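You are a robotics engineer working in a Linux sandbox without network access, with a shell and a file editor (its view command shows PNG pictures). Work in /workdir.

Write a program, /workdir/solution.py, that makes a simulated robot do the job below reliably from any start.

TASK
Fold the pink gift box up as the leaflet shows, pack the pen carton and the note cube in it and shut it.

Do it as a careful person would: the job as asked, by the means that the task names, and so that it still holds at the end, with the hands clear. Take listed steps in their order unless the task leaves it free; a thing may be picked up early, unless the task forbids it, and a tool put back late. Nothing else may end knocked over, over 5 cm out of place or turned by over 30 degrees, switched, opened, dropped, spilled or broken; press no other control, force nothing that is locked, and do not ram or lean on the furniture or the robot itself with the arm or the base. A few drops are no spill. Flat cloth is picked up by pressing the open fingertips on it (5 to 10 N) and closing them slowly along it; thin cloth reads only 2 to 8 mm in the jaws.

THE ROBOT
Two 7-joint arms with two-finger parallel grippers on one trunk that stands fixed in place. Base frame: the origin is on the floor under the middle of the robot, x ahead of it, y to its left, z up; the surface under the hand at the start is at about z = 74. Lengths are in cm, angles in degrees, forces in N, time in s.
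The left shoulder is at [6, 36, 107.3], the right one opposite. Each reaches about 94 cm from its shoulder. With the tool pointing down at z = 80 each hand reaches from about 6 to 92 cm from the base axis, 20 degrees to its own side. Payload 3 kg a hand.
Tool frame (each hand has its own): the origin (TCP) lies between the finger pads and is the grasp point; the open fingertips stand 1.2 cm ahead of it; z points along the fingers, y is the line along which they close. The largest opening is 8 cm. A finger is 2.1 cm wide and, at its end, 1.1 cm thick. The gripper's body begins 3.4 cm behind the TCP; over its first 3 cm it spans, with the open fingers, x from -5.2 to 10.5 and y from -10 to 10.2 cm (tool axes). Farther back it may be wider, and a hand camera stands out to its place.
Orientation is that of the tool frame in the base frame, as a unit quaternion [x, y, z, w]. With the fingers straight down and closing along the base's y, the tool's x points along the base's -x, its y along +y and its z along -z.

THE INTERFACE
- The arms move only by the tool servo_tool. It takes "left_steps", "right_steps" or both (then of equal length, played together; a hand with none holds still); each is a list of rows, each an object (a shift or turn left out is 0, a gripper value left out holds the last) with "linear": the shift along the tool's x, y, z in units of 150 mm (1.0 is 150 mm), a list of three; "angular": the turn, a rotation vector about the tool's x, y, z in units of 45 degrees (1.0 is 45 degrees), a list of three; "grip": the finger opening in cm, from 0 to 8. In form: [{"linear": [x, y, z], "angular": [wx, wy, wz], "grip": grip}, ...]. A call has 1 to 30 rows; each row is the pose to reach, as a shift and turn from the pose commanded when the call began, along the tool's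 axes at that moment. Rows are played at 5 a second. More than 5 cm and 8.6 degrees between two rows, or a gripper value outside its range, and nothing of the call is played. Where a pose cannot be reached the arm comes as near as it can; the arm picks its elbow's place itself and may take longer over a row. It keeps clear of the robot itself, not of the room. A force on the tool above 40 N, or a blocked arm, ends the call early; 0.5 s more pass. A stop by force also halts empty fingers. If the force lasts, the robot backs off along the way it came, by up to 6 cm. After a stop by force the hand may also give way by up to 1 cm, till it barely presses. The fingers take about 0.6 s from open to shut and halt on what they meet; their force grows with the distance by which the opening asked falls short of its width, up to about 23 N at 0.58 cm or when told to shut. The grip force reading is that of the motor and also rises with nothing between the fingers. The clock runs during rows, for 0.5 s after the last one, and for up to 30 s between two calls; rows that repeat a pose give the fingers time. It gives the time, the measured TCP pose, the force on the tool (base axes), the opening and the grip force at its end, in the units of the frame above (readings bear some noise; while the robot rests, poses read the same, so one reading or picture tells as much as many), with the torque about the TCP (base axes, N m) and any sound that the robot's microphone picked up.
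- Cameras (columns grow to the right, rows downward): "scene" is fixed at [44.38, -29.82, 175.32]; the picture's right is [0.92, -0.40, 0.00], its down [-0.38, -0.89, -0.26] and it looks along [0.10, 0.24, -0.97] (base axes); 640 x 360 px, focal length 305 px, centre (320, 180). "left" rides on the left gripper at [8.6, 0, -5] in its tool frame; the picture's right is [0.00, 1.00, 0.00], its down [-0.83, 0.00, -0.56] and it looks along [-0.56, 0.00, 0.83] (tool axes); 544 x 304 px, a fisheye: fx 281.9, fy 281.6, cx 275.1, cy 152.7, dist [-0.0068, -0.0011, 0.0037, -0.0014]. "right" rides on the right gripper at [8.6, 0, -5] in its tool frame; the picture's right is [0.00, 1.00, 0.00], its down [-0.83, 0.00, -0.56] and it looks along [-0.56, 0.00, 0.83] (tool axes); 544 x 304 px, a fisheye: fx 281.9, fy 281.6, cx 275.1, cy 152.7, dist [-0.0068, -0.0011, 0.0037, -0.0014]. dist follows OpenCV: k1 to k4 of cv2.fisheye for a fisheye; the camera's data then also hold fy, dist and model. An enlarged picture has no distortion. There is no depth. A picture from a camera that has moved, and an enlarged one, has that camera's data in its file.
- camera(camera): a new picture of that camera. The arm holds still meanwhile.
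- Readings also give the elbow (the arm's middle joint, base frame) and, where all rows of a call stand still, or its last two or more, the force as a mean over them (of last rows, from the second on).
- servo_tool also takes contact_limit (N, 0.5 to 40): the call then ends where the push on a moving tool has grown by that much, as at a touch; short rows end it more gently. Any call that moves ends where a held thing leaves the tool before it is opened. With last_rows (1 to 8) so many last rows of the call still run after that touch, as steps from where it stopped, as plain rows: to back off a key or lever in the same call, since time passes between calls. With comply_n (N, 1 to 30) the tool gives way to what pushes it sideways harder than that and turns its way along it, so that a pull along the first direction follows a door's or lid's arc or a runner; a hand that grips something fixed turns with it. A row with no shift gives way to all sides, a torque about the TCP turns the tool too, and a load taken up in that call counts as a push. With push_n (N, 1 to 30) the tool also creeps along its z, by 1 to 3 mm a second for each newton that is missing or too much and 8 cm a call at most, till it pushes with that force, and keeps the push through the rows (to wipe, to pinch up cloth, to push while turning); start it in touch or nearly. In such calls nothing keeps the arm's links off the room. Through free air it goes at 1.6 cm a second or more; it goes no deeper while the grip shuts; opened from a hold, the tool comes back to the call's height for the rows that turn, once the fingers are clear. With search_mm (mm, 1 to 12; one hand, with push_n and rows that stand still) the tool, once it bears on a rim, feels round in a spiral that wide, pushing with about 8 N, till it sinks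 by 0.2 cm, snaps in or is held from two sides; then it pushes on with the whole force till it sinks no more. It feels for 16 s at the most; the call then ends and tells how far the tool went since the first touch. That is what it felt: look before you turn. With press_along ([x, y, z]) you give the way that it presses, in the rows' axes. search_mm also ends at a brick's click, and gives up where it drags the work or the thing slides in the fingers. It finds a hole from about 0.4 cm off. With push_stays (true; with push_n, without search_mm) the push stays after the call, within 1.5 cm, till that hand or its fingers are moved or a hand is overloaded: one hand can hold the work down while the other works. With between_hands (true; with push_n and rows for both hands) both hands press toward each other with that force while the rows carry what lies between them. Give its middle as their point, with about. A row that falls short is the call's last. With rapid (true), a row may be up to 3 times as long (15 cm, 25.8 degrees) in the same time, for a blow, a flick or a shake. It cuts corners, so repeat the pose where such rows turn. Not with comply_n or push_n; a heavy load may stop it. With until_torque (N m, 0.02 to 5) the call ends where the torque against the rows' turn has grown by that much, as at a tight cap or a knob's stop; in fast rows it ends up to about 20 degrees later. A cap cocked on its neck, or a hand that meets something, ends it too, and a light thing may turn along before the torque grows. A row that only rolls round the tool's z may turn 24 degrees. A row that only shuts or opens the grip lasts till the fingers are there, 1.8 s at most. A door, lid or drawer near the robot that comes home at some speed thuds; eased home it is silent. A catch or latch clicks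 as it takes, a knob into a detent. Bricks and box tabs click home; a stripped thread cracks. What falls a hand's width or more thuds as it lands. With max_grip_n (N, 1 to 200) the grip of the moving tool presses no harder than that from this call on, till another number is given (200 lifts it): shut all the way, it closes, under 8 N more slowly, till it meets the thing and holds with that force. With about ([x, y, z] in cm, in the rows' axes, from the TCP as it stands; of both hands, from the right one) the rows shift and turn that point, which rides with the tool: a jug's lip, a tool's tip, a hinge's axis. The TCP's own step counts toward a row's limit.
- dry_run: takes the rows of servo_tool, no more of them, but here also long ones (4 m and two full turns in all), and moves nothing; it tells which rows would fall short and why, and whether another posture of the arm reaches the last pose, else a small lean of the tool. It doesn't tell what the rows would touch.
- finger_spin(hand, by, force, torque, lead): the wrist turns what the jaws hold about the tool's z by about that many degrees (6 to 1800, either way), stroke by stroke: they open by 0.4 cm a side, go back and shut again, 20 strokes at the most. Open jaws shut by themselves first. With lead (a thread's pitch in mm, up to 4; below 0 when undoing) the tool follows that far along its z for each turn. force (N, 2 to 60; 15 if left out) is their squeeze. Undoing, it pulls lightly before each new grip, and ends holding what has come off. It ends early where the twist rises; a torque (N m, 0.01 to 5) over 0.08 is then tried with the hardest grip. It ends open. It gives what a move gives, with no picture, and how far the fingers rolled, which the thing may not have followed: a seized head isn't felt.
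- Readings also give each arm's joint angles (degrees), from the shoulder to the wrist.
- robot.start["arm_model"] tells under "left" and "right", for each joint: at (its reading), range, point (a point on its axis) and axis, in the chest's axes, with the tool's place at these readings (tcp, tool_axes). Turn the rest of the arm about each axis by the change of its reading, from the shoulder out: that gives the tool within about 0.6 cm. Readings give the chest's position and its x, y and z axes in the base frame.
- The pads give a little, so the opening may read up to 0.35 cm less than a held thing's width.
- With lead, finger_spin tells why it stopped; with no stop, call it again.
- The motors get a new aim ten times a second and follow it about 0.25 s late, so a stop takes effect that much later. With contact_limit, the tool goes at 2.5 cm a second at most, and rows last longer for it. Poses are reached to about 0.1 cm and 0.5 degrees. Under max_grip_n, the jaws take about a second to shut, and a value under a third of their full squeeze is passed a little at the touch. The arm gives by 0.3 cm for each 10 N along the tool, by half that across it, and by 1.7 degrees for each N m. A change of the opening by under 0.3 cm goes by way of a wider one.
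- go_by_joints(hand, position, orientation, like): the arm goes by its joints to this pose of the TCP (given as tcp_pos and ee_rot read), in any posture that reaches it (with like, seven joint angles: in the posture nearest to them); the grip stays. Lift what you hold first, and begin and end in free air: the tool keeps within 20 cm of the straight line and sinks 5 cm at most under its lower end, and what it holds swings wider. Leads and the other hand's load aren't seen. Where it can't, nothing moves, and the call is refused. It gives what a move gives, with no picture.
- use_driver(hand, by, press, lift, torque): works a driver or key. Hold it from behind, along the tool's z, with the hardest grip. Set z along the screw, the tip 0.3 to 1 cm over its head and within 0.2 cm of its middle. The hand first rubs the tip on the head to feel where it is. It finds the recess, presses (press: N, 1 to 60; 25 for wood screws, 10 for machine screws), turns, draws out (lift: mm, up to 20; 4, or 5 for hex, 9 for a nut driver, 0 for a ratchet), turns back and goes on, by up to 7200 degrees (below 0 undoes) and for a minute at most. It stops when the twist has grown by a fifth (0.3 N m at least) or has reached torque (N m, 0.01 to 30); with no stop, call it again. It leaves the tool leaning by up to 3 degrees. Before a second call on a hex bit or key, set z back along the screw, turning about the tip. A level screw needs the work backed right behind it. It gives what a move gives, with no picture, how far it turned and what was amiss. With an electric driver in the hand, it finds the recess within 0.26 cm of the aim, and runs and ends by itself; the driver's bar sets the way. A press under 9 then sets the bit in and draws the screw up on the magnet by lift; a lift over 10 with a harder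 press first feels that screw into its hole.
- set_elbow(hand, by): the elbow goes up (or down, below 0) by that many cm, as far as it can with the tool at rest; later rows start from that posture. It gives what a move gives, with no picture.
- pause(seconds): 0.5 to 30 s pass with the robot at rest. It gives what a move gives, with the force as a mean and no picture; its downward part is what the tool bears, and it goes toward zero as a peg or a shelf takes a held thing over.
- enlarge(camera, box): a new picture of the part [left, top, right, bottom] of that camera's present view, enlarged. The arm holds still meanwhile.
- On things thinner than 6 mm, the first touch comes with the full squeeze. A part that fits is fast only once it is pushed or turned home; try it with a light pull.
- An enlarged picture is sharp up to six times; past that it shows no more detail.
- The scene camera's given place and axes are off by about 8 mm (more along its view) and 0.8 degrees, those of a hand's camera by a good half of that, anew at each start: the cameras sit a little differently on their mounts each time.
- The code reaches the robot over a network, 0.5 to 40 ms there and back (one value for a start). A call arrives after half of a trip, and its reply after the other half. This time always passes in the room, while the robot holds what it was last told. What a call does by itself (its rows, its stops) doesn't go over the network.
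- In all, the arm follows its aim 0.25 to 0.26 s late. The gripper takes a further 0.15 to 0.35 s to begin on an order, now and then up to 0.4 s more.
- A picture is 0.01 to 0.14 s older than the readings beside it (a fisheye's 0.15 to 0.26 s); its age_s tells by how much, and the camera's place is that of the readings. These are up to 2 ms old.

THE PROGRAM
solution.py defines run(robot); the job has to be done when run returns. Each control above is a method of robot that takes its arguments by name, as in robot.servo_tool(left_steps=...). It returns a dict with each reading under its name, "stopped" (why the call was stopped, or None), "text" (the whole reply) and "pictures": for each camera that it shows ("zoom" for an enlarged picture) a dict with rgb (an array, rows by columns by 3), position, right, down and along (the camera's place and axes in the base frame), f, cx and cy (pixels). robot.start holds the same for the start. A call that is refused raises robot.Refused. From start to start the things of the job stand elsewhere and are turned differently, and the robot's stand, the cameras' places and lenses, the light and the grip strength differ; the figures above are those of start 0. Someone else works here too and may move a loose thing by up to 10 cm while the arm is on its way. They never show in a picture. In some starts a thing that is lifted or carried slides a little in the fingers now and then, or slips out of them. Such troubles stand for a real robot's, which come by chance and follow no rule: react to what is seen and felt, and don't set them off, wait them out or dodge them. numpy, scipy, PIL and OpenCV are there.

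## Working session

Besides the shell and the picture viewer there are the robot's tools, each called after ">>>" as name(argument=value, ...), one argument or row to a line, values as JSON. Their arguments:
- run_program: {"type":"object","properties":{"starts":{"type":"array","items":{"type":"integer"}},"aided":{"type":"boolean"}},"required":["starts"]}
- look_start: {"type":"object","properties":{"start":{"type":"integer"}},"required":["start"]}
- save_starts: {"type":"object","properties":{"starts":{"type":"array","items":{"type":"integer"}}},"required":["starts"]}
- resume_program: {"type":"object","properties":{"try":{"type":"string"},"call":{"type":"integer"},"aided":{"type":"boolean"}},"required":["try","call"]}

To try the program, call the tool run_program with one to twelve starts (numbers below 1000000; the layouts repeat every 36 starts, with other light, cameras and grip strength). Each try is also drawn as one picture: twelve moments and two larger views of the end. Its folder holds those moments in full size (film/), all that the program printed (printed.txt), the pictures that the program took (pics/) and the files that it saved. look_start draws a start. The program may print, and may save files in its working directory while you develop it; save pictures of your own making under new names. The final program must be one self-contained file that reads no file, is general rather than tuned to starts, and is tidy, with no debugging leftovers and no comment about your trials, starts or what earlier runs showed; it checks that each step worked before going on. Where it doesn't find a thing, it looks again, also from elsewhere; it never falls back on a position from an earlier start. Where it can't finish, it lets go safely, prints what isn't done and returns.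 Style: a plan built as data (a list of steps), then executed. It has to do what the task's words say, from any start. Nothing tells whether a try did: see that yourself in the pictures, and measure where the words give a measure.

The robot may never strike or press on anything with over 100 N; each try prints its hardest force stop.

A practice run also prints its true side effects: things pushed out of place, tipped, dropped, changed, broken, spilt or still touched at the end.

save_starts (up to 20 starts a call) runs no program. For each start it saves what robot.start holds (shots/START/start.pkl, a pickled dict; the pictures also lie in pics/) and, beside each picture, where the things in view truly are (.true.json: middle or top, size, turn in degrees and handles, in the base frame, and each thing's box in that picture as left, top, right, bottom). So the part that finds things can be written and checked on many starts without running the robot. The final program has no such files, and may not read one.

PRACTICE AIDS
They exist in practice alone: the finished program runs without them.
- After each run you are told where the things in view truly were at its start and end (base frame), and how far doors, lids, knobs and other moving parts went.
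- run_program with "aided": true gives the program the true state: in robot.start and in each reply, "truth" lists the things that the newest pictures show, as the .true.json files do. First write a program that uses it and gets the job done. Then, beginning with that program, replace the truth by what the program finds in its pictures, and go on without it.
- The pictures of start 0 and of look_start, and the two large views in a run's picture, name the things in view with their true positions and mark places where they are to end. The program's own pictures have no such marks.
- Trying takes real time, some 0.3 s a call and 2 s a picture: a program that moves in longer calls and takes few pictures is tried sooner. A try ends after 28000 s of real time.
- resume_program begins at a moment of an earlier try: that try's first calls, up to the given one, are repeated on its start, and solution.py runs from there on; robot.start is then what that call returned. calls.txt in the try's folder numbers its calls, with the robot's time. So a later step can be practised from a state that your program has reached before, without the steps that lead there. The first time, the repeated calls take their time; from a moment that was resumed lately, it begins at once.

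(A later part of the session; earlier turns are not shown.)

```bash
cd /workdir; cat src/e_fold.py
```

```text
# ---------------------------------------------------------------- helpers for folding

def stand_by(job, *sides):
    """Bring hands that are clear of the box to their waiting places beside it."""
    job.arms.settle({side: [job.at(side * 27, -5, 24, FACING, 8)] for side in sides})
    for side in sides:
        job.arms.ease(side)


def measure(job, sides, doubts=(), otherwise=()):
    """Update the box's place, and the creases in doubt, from these hands' pictures. Tells whether it had stayed put.

    otherwise lists crease angles that the box may have in place of the expected ones.
    """
    before, views = job.box, [job.look(side) for side in sides]

    def best_fit(*places):
        fits = [fit_box(place, {**job.folds, **folds}, dict(doubts), views) for place in places for folds in ({}, *otherwise)]
        return max(fits, key=lambda fit: fit[2])

    fit = best_fit(before)
    if fit[2] < 0.55 and not job.anchor:
        fit = best_fit(before, search_box(before, job.folds, views + [job.look("scene")]))
    require(fit[2] > 0.3, "the box is not where and as it should be")
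    job.box, job.folds, _ = fit
    return job.box.same_as(before)


def press(job, side, u, v, turn, opening):
    """Pin the card to the table with both fingertips."""
    arms = job.arms
    touching = CARD + corner_drop(turn, opening)
    arms.stage(side, job.at(u, v, 4, turn, opening), job.at(u, v, touching + 1))
    depth = 0.65
    for _ in range(6):
        arms.move(side, job.at(u, v, touching - depth), STILL, speed=0.4)
        lacking = 16.5 - arms.force(side)[2]
        if abs(lacking) < 4.5:
            return
        depth = min(1.4, depth + 0.022 * lacking)
    raise Failed("the fingertips found nothing to press on")


class Anchor:
    """A hand that holds the box by its front wall, with the fingertips this far from the middle and from the crease."""

    def __init__(self, job, side, u, lean, out=2.4):
        self.job, self.side, self.u, self.lean, self.out = job, side, u, lean, out
        self.frame = job.box

    def way(self, angle, tilt=0.0, lift=0.0, out=None, grip=None):
        """The hand on the wall at this angle, with the floor tilted up about its back crease."""
        (c, s), (wall_c, wall_s), out = cos_sin(tilt), cos_sin(tilt + angle), out or self.out
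        return self.job.at(self.side * self.u, HALF_DEPTH * (1 - 2 * c) - out * wall_c,
                           CARD / 2 + lift + 2 * HALF_DEPTH * s + out * wall_s,
                           along_wall(self.side, tilt + angle, self.lean), grip, self.frame)

    def take(self, angle):
        """Straddle the wall and grip it, after a last look with the other hand from close by."""
        arms = self.job.arms
        for _ in range(4):
            self.frame = self.job.box
            arms.stage(self.side, self.way(angle, out=7.8, grip=4))
            if not measure(self.job, [-self.side]):
                continue
            self.frame = self.job.box
            arms.move(self.side, self.way(angle), speed=1.5, contact_limit=15)
            arms.grip(self.side, 0)
            if self.holds():
                self.job.anchor = self
                return
            self.let_go(angle)
        raise Failed("the front wall cannot be gripped")

    def holds(self):
        return 0.12 < self.job.arms.gap(self.side) < 0.5

    def bend(self, start, end, lift=-0.3):
        self.job.arms.move(self.side, *(self.way(angle, lift=lift) for angle in sweep(start, end, 6)), STILL)

    def carry(self, angle, place):
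        self.job.arms.move(self.side, self.way(angle, lift=0.1))
        self.job.box = self.frame = place
        self.job.arms.move(self.side, self.way(angle, lift=0.1), STILL, speed=1.2)

    def set_down(self, path):
        """Follow a path that ends with the floor on the table. A wall that has crept in the fingers is gripped anew."""
        arms = self.job.arms
        if not arms.move(self.side, *path, STILL, contact_limit=18):
            arms.grip(self.side, 1.5)
            arms.stage(self.side, path[-1])
            arms.grip(self.side, 0)

    def let_go(self, angle, opening=4):
        self.job.arms.move(self.side, self.way(angle))
        self.job.arms.grip(self.side, opening)
        self.job.arms.move(self.side, self.way(angle, out=8), speed=2)
        self.job.anchor = None


# ---------------------------------------------------------------- front and back wall

PINNING_FLAP = along_wall(RIGHT, 90, 12)


def under_front_wall(job, angle, pitch):
    """Fingertips that push the front wall from outside while it stands at this angle.

    They draw back a little as the wall rises, so that its edge slides down them and cannot wedge.
    """
    (c, s), (pitch_c, pitch_s) = cos_sin(angle), cos_sin(pitch)
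    along, outward, depth = np.array([-c, s]), np.array([-s, -c]), np.interp(angle, (0, 35, 50), (1.75, 1.15, 1.3))
    edge = (-HALF_DEPTH, CARD / 2) + WALL * along + CARD / 2 * outward
    tip = edge + depth * (np.array([pitch_c, -pitch_s]) if angle < pitch else -along) - 1.05 * np.array([pitch_s, pitch_c])
    return job.at(0, *tip, from_front(pitch))


def swing_front_wall_up(job, side, pitch):
    arms, below = job.arms, under_front_wall(job, 0, pitch)
    below = below._replace(tip=below.tip - (0, 0, 0.8))
    arms.stage(side, below._replace(tip=below.tip - 4 * below.turn.apply([0, 0, 1])), below, speed=2)
    rising = [under_front_wall(job, angle, np.interp(angle, (0, 30, 100), (pitch, 45, 35))) for angle in sweep(0, 100, 5)]
    if arms.move(side, *rising[:9], speed=0.3, contact_limit=13):
        arms.move(side, *rising[9:], STILL, STILL, *rising[:9:-2], speed=2)
    arms.move(side, job.at(0, -13, 4, from_front(48)), speed=2)


def lift_front_wall(job):
    """Pin the floor and lift the overhanging front wall. Near the robot's body the lifting hand has to be steeper."""
    arms, side = job.arms, LEFT if job.box.y > 9 else RIGHT
    pitch = np.interp(job.box.x, (35.5, 37.3, 40.5), (62, 57, 45))
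    pinning = upright(0, 1) * about("y", -20)
    arms.settle({-side: [job.at(-side * 26, 10, 14, upright(-side, 0), 6)],
                 side: [job.at(side * 9, 3, 14, upright(0, 1), 3), job.at(0, -7, 11), job.at(0, -14, 4, from_front(pitch))]})
    arms.move(-side, job.at(-side * 12, 10, 12, upright(0, 1)), job.at(0, 2, 6, pinning))
    with suppress(Blocked):
        press(job, -side, 0, 0.5, pinning, 6)
        if measure(job, [side]):
            swing_front_wall_up(job, side, pitch)
    arms.move(-side, arms.shifted(-side, (0, 0, 1.5)), job.at(-side * 12, 5, 10, upright(0, 1)),
              job.at(-side * 25, 6, 18, upright(-side, 0), 8))
    arms.settle({side: [arms.shifted(side, (-1, 0, 6)), job.at(side * 3, -6, 14, upright(0, 1)), job.at(side * 10, 3, 16),
                        job.at(side * 20, 4, 18, upright(side, 0), 8)], -side: []})


def break_front_crease(job):
    for _ in range(3):
        lift_front_wall(job)
        job.folds["front"] = 48
        measure(job, SIDES, {"front": 10}, [{"front": 5}, {"front": 25}])
        if job.folds["front"] > 37:
            return
        slide_to_edge(job)
    raise Failed("the front wall does not come up")


def carry_blank_in(job):
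    """Take the raised front wall and carry the blank onto the table."""
    arms, anchor = job.arms, Anchor(job, RIGHT, 7.5, 11)
    angle = max(job.folds["front"], np.interp(job.box.x, (36, 39), (58, 50)))
    arms.ease(RIGHT)
    arms.swing(RIGHT, job.at(2, 45, 19, along_wall(RIGHT, 52, anchor.lean), frame=ROOM), WRIST_OVER)
    arms.move(RIGHT, job.at(8, -9, 12, along_wall(RIGHT, angle, anchor.lean), 4))
    anchor.take(angle)
    anchor.bend(angle, 62, lift=0.1)
    anchor.carry(62, job.flat_place)
    job.folds["front"] = 62


def break_back_crease(job):
    """Pin the back wall and swing the floor up by the front wall, so that the lid no longer lies flat."""
    arms, anchor = job.arms, job.anchor
    pinning = about("y", -16) * upright(0, 1) * about("y", -15)
    arms.move(LEFT, job.at(-14, 8, 11, upright(-1, 1), 0), job.at(-8, 9, 6, pinning))
    press(job, LEFT, -8, 9, pinning, 0)

    def swing(start, end):
        return [anchor.way(62 - 0.18 * tilt, tilt, lift=0.15) for tilt in sweep(start, end, 5)]

    with suppress(OutOfReach):
        arms.move(RIGHT, *swing(0, 60), *[STILL] * 3)
    arms.move(RIGHT, *swing(50, 25))
    arms.move(LEFT, arms.shifted(LEFT, (0, 0, 2)), speed=1)
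    arms.move(LEFT, job.at(-10, 8, 16, upright(-1, 1), 8), job.at(-18, 0, 20, upright(-1, 0)))
    anchor.set_down(swing(25, 0))
    arms.stage(RIGHT)
    job.folds["back"] = 21
    measure(job, [LEFT], {"back": 8})
    require(job.folds["back"] > 13, "the back wall has not come up")


def on_front_edge(job, angle, above=0.0):
    c, s = cos_sin(angle)
    return job.at(-7.5, -HALF_DEPTH - WALL * c - 0.45, WALL * s - 0.15 * c + above, upright(-1, 0), 0)


def set_front_wall(job):
    """Press the front wall far over and hold it, so that it springs back to about upright."""
    arms, anchor = job.arms, job.anchor
    anchor.bend(62, 120, lift=0.15)
    job.folds["front"] = 120
    measure(job, [LEFT])
    arms.stage(LEFT, on_front_edge(job, 120, 5), on_front_edge(job, 120, 1))
    arms.move(LEFT, on_front_edge(job, 120), STILL, speed=0.4)
    anchor.let_go(120, opening=2.5)
    arms.move(RIGHT, job.at(18.5, 0, 10, PINNING_FLAP, 7), speed=2)
    arms.move(LEFT, *(on_front_edge(job, angle) for angle in sweep(120, 143, 4)), STILL)
    press(job, RIGHT, 18.5, 1, PINNING_FLAP, 7)
    arms.wait(14)
    arms.move(LEFT, *(on_front_edge(job, angle) for angle in sweep(143, 84, 6)), on_front_edge(job, 84, 5))
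    job.folds["front"] = 82


def behind_flap(job, angle, gap=0.0):
    """Fingertips behind the far edge of the blank while back wall and lid stand at this angle."""
    c, s = cos_sin(angle)
    length = np.interp(angle, (80, 100), (21.85, 20.25))
    way = job.at(-3, HALF_DEPTH + length * c + 1.2 + gap, 20.25 * s + np.interp(angle, (45, 55), (-1.05, 0.15)), FACING, 0)
    return way._replace(turn=reaching(LEFT, way.tip) * way.turn)


def push_back_wall_over(job):
    """Push lid and back wall far over and hold them, while the other hand pins the blank."""
    arms, resting = job.arms, job.folds["back"] - 3
    start = behind_flap(job, resting, gap=1.2)
    arms.move(LEFT, job.at(-10, 10, max(18, start.tip[2] - TABLE + 6), upright(-1, -1)), start._replace(tip=start.tip + (0, 0, 9)))
    arms.stage(LEFT, start)
    arms.move(LEFT, *(behind_flap(job, angle) for angle in (*sweep(resting, 130, 5), *sweep(133, 148, 3))))
    arms.wait(12)
    arms.move(LEFT, *(behind_flap(job, angle) for angle in sweep(145, 70, 5)), job.at(-3, 17, 25), job.at(-27, 14, 25))
    arms.move(RIGHT, arms.shifted(RIGHT, (0, 0, 3)), job.at(24, -4, 16, upright(1, 0)))
    stand_by(job, LEFT, RIGHT)


def set_back_wall(job):
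    for _ in range(3):
        push_back_wall_over(job)
        job.folds.update(back=76, lid=0)
        measure(job, SIDES, {"front": 8, "back": 8, "lid": 5}, [{"back": angle} for angle in (20, 40, 58)])
        require(job.folds["front"] > 62, "the front wall does not stand")
        job.folds["front"] = 82
        if job.folds["back"] > 66:
            return
        job.arms.move(RIGHT, job.at(24, -3, 20, upright(1, 0), 7))
        job.arms.swing(RIGHT, job.at(20, 0, 16, PINNING_FLAP), ELBOW_OUT)
        press(job, RIGHT, 18.5, 1, PINNING_FLAP, 7)
    raise Failed("the back wall does not stand")


def hold_box(job, side, u, lean, out):
    """Take the front wall with this hand, stand it upright and bring the box square to its working place."""
    anchor = Anchor(job, side, u, lean, out)
    angle = job.folds["front"]
    job.arms.move(side, job.at(side * 22, -8, 20, upright(side, 0), 4))
    job.arms.swing(side, job.at(side * u, -9, 13, along_wall(side, angle, lean)), ELBOW_OUT)
    anchor.take(angle)
    anchor.bend(angle, 88, lift=0.1)
    anchor.carry(88, job.work_place)
    anchor.bend(88, 88)
    job.folds["front"] = 88
    measure(job, [-side], {"back": 4})


def release_box(job):
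    anchor, side = job.anchor, job.anchor.side
    anchor.let_go(88)
    job.arms.move(side, job.at(side * anchor.u, -13, 14, upright(side, 0)), job.at(side * 22, -12, 20))
    measure_afresh(job)


def measure_afresh(job):
    """With both hands back at their waiting places, see where the box now is."""
    stand_by(job, LEFT, RIGHT)
    measure(job, SIDES, {"back": 3, "lid": 8})


# ---------------------------------------------------------------- the sides

def at_ear(job, side, end, angle, wall, opening):
    """One finger outside an ear that stands at this angle. end is -1 for the front ear, 1 for the back ear."""
    (wall_c, wall_s), (c, s) = cos_sin(wall), cos_sin(angle)
    along, inward = np.array([0, end * wall_c, wall_s]), np.array([0, -end * wall_s, wall_c])
    out = np.array([side, 0, 0])
    u, v, z = (side * 9.49, end * HALF_DEPTH, CARD / 2) + 1.7 * along + (3.7 * c + 0.15 * s) * out + (3.7 * s - 0.15 * c) * inward
    return job.at(u + side * 0.6, v - end * opening / 2, max(1.7, z - 0.7), from_side(side, 35), opening)


def fold_ears(job, side):
    """Turn the front ear and the back ear in, first one by one and then both together."""
    arms, back = job.arms, job.folds["back"]

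    def outside(way, out, up=0.0):
        return way._replace(tip=job.box.point(job.box.local(way.tip) + (side * out, 0, up)))

    start = at_ear(job, side, -1, -25, 88, 3)
    arms.move(side, job.at(side * 27, -7, 18, from_side(side, 60), 3), outside(start, 6, 8))
    arms.stage(side, outside(start, 4))
    arms.move(side, start, *(at_ear(job, side, -1, angle, 88, 3) for angle in sweep(-20, 70, 10)), *[STILL] * 4)
    start = at_ear(job, side, 1, -25, back, 7)
    arms.move(side, job.at(side * 17, -1, 2), job.at(side * 17, 1, 2, grip=7), outside(start, 4), start, speed=3)
    arms.move(side, *(at_ear(job, side, 1, angle, back, np.interp(angle, (0, 50), (7, 2))) for angle in sweep(-20, 80, 10)),
              *[STILL] * 3)
    arms.move(side, job.at(side * 16.5, 1, 2), job.at(side * 16.5, 0.2, 2, grip=8), *[STILL] * 3, speed=3)
    deepest = 8.7 if back < 82 else 9.6
    arms.move(side, *(job.at(side * u, 0.2, 1.8, grip=np.interp(u, (10.3, 13), (5.4, 8))) for u in sweep(14, deepest, 0.7)), STILL)
    arms.wait(4)
    arms.move(side, job.at(side * 16, 0, 2.5, grip=4.4), job.at(side * 25, -3.6, 4, from_side(side, 45), 0), speed=2)
    job.folds.update({("front ear", side): 60, ("back ear", side): 55})


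def press_ears_home(job, side):
    """Bend both ears much further, for a side whose walls can no longer give way to the rising side wall."""
    arms, turn = job.arms, from_front(75) * about("z", 180)
    arms.move(side, job.at(side * 28, -3, 12, from_side(side, 70)), job.at(side * 26, -2, 12, turn))
    for v, z, deepest, leaving in ((-2.6, 2.4, 9.8, (15, 2.6)), (1.9, 3.0, 7.0, (7.4, 7))):
        arms.stage(side, job.at(side * 15, v, z))
        arms.move(side, job.at(side * 11, v, z), speed=2)
        with suppress(OutOfReach):
            arms.move(side, job.at(side * deepest, v, z), speed=0.4, contact_limit=7)
        arms.wait(4)
        arms.move(side, job.at(side * leaving[0], v, leaving[1]), speed=1)
    arms.move(side, job.at(side * 26, -2, 12), job.at(side * 28, -3, 12, from_side(side, 70)),
              job.at(side * 25, -3.6, 4, from_side(side, 45)))
    job.folds.update({("front ear", side): 75, ("back ear", side): 75})


def under_side_wall(job, side, angle):
    """Fingertips that push the end of the side flap from outside while it stands at this angle."""
    (c, s), half = cos_sin(angle), np.sqrt(0.5)
    along = np.array([c, s])
    edge = (HALF_WIDTH, CARD / 2) + 11.6 * along + CARD / 2 * np.array([s, -c])
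    u, z = edge - 1.5 * (np.array([half, half]) if angle < 45 else along) + 1.05 * np.array([half, -half])
    return job.at(side * u, -3.3, max(z, 1.1), from_side(side, 45))


def raise_side(job, side, wall):
    """Tip the box to get a finger under the side flap, set the box down and swing the flap up.

    wall is the angle at which the front wall is held meanwhile.
    """
    arms, anchor = job.arms, job.anchor
    anchor.bend(88, wall, lift=0)
    tipping = [anchor.way(wall - min(4, 85 - wall) * tilt / 20, tilt) for tilt in sweep(0, 20, 5)]
    arms.move(-side, *tipping)
    arms.stage(side, job.at(side * 24.5, -3.5, 4), job.at(side * 24, -3.5, 1.1), speed=2)
    arms.move(side, job.at(side * 21.1, -3.5, 1.1), speed=1)
    anchor.set_down(tipping[::-1])
    arms.move(-side, anchor.way(wall, lift=-0.25), STILL)
    arms.move(side, *(under_side_wall(job, side, angle) for angle in sweep(16, 88, 4)), *[STILL] * 3,
              *(under_side_wall(job, side, angle) for angle in sweep(80, 40, 10)), job.at(side * 24, -3, 9))
    job.folds["outer", side] = 37
    measure(job, [side], {("outer", side): 8}, [{("outer", side): angle} for angle in (0, 18)])
    require(job.folds["outer", side] > 25, "the side wall has not come up")


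def over_side(job, side, pad, z, opening=4.6):
    """Jaws across the side wall, with the inner finger's pad at this distance from the middle."""
    return job.at(side * (pad + opening / 2), -1, z, FACING, opening)


def fold_inner_wall(job, side, wall):
    """Bring the side flap upright with the inner finger and bend its upper half over into the box."""
    arms = job.arms
    rising = [over_side(job, side, HALF_WIDTH + 1.25 + 11.5 * c, 11.5 * s - 1.15) for c, s in map(cos_sin, sweep(25, 85, 5))]
    arms.move(side, job.at(side * 28, -2, 12, from_side(side, 75), 4.6))
    arms.stage(side, job.at(side * 27, -1, 11, FACING))
    arms.move(side, *rising)
    job.anchor.bend(wall, 88)
    arms.move(side, *(over_side(job, side, *spot) for spot in ((10.85, 10.3), (9.3, 10), (7.9, 9.1), (7, 7.8), (6.7, 6.8))),
              speed=0.6)


def steady_lid(job, side):
    """Let go of the front wall and push lid and back wall upright, so that the back ear lies low."""
    arms = job.arms
    job.anchor.let_go(88)
    turn = upright(side, 0) * about("y", -10)
    arms.move(side, job.at(side * 14, -8, 14, turn, 0), job.at(side * 14, -4, 26), job.at(side * 10, 18, 26))
    arms.stage(side, job.at(side * 6.5, 18, 18))
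    arms.move(side, job.at(side * 6.5, 12, 19.5), job.at(side * 6.5, 6.6, 20), STILL, speed=1)


def lock_side(job, side):
    """Push the inner wall down and pinch the double wall low, till its tabs click into the floor."""
    arms = job.arms
    down = [over_side(job, side, *spot) for spot in ((6.4, 5.6), (6.3, 4.8), (6.3, 4), (6.4, 2.6))]
    require(arms.move(side, *down, speed=0.4, contact_limit=15), "the inner wall does not go down")
    arms.move(side, *(over_side(job, side, 10.5 - opening, 2.6, opening) for opening in (4, 3.5, 3, 3, 3)))
    clicks = arms.clicks
    for squeeze in (5, 3, 8, 4):
        arms.move(side, over_side(job, side, 7.4, 1.5, 3), speed=0.4)
        arms.move(side, *[job.at(side * 9.3, -1, 1.5, grip=0)] * 10, max_grip_n=FULL_GRIP)
        arms.move(side, *[Way(grip=0)] * 3, job.at(side * 9.4, -1, 0.95), STILL, speed=0.15, max_grip_n=squeeze)
        arms.move(side, *[Way(grip=3)] * 5, max_grip_n=FULL_GRIP)
        if arms.clicks > clicks:
            break
    require(arms.clicks > clicks, "the tabs do not click home")
    arms.move(side, job.at(side * 9.4, -1, 8), job.at(side * 24, -5, 14), speed=2)
    stand_by(job, side)
    job.folds.update({(name, side): angle for name, angle in
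                      (("front ear", 89), ("back ear", 89), ("outer", 90), ("rim", 80), ("inner", 100))})
    job.folds.update(front=87, back=87, lid=4)
    measure(job, [side], {"back": 3})


def leave_lid(job, side):
    job.arms.move(side, job.at(side * 6.5, 11, 20), job.at(side * 6.5, 11, 26), job.at(side * 27, 4, 26), speed=3)
```

```bash
cd /workdir; awk 'length>120{print FILENAME": "FNR": "length}' src/*.py; python3 -m pyflakes solution.py 2>&1 | head
```

```text
src/b_vision.py: 29: 127
src/b_vision.py: 33: 127
src/b_vision.py: 177: 126
src/b_vision.py: 192: 122
src/d_job.py: 34: 121
src/d_job.py: 64: 124
src/d_job.py: 265: 126
src/d_job.py: 311: 121
src/e_fold.py: 20: 126
src/e_fold.py: 116: 123
src/e_fold.py: 124: 122
src/e_fold.py: 136: 125
src/e_fold.py: 144: 122
src/e_fold.py: 220: 123
src/e_fold.py: 228: 131
src/e_fold.py: 286: 130
src/e_fold.py: 303: 124
src/e_fold.py: 307: 131
src/e_fold.py: 366: 125
src/e_fold.py: 371: 124
src/f_close.py: 15: 121
src/f_close.py: 49: 124
src/f_close.py: 77: 123
src/f_close.py: 90: 124
src/f_close.py: 112: 122
src/f_close.py: 159: 128
python3.13: No module named pyflakes
```

View /workdir/runs/093_start31/film.png

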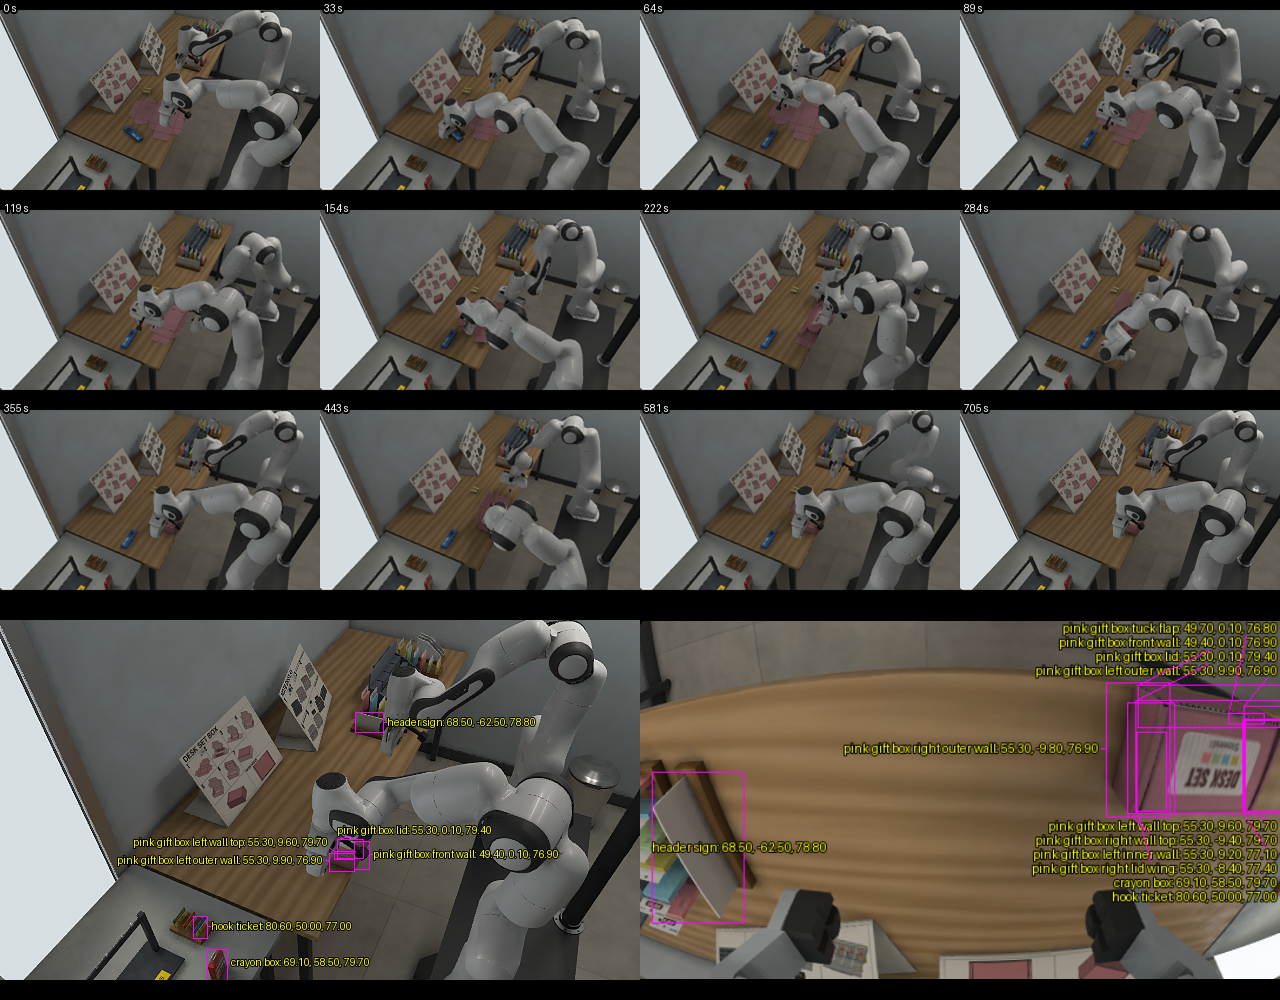

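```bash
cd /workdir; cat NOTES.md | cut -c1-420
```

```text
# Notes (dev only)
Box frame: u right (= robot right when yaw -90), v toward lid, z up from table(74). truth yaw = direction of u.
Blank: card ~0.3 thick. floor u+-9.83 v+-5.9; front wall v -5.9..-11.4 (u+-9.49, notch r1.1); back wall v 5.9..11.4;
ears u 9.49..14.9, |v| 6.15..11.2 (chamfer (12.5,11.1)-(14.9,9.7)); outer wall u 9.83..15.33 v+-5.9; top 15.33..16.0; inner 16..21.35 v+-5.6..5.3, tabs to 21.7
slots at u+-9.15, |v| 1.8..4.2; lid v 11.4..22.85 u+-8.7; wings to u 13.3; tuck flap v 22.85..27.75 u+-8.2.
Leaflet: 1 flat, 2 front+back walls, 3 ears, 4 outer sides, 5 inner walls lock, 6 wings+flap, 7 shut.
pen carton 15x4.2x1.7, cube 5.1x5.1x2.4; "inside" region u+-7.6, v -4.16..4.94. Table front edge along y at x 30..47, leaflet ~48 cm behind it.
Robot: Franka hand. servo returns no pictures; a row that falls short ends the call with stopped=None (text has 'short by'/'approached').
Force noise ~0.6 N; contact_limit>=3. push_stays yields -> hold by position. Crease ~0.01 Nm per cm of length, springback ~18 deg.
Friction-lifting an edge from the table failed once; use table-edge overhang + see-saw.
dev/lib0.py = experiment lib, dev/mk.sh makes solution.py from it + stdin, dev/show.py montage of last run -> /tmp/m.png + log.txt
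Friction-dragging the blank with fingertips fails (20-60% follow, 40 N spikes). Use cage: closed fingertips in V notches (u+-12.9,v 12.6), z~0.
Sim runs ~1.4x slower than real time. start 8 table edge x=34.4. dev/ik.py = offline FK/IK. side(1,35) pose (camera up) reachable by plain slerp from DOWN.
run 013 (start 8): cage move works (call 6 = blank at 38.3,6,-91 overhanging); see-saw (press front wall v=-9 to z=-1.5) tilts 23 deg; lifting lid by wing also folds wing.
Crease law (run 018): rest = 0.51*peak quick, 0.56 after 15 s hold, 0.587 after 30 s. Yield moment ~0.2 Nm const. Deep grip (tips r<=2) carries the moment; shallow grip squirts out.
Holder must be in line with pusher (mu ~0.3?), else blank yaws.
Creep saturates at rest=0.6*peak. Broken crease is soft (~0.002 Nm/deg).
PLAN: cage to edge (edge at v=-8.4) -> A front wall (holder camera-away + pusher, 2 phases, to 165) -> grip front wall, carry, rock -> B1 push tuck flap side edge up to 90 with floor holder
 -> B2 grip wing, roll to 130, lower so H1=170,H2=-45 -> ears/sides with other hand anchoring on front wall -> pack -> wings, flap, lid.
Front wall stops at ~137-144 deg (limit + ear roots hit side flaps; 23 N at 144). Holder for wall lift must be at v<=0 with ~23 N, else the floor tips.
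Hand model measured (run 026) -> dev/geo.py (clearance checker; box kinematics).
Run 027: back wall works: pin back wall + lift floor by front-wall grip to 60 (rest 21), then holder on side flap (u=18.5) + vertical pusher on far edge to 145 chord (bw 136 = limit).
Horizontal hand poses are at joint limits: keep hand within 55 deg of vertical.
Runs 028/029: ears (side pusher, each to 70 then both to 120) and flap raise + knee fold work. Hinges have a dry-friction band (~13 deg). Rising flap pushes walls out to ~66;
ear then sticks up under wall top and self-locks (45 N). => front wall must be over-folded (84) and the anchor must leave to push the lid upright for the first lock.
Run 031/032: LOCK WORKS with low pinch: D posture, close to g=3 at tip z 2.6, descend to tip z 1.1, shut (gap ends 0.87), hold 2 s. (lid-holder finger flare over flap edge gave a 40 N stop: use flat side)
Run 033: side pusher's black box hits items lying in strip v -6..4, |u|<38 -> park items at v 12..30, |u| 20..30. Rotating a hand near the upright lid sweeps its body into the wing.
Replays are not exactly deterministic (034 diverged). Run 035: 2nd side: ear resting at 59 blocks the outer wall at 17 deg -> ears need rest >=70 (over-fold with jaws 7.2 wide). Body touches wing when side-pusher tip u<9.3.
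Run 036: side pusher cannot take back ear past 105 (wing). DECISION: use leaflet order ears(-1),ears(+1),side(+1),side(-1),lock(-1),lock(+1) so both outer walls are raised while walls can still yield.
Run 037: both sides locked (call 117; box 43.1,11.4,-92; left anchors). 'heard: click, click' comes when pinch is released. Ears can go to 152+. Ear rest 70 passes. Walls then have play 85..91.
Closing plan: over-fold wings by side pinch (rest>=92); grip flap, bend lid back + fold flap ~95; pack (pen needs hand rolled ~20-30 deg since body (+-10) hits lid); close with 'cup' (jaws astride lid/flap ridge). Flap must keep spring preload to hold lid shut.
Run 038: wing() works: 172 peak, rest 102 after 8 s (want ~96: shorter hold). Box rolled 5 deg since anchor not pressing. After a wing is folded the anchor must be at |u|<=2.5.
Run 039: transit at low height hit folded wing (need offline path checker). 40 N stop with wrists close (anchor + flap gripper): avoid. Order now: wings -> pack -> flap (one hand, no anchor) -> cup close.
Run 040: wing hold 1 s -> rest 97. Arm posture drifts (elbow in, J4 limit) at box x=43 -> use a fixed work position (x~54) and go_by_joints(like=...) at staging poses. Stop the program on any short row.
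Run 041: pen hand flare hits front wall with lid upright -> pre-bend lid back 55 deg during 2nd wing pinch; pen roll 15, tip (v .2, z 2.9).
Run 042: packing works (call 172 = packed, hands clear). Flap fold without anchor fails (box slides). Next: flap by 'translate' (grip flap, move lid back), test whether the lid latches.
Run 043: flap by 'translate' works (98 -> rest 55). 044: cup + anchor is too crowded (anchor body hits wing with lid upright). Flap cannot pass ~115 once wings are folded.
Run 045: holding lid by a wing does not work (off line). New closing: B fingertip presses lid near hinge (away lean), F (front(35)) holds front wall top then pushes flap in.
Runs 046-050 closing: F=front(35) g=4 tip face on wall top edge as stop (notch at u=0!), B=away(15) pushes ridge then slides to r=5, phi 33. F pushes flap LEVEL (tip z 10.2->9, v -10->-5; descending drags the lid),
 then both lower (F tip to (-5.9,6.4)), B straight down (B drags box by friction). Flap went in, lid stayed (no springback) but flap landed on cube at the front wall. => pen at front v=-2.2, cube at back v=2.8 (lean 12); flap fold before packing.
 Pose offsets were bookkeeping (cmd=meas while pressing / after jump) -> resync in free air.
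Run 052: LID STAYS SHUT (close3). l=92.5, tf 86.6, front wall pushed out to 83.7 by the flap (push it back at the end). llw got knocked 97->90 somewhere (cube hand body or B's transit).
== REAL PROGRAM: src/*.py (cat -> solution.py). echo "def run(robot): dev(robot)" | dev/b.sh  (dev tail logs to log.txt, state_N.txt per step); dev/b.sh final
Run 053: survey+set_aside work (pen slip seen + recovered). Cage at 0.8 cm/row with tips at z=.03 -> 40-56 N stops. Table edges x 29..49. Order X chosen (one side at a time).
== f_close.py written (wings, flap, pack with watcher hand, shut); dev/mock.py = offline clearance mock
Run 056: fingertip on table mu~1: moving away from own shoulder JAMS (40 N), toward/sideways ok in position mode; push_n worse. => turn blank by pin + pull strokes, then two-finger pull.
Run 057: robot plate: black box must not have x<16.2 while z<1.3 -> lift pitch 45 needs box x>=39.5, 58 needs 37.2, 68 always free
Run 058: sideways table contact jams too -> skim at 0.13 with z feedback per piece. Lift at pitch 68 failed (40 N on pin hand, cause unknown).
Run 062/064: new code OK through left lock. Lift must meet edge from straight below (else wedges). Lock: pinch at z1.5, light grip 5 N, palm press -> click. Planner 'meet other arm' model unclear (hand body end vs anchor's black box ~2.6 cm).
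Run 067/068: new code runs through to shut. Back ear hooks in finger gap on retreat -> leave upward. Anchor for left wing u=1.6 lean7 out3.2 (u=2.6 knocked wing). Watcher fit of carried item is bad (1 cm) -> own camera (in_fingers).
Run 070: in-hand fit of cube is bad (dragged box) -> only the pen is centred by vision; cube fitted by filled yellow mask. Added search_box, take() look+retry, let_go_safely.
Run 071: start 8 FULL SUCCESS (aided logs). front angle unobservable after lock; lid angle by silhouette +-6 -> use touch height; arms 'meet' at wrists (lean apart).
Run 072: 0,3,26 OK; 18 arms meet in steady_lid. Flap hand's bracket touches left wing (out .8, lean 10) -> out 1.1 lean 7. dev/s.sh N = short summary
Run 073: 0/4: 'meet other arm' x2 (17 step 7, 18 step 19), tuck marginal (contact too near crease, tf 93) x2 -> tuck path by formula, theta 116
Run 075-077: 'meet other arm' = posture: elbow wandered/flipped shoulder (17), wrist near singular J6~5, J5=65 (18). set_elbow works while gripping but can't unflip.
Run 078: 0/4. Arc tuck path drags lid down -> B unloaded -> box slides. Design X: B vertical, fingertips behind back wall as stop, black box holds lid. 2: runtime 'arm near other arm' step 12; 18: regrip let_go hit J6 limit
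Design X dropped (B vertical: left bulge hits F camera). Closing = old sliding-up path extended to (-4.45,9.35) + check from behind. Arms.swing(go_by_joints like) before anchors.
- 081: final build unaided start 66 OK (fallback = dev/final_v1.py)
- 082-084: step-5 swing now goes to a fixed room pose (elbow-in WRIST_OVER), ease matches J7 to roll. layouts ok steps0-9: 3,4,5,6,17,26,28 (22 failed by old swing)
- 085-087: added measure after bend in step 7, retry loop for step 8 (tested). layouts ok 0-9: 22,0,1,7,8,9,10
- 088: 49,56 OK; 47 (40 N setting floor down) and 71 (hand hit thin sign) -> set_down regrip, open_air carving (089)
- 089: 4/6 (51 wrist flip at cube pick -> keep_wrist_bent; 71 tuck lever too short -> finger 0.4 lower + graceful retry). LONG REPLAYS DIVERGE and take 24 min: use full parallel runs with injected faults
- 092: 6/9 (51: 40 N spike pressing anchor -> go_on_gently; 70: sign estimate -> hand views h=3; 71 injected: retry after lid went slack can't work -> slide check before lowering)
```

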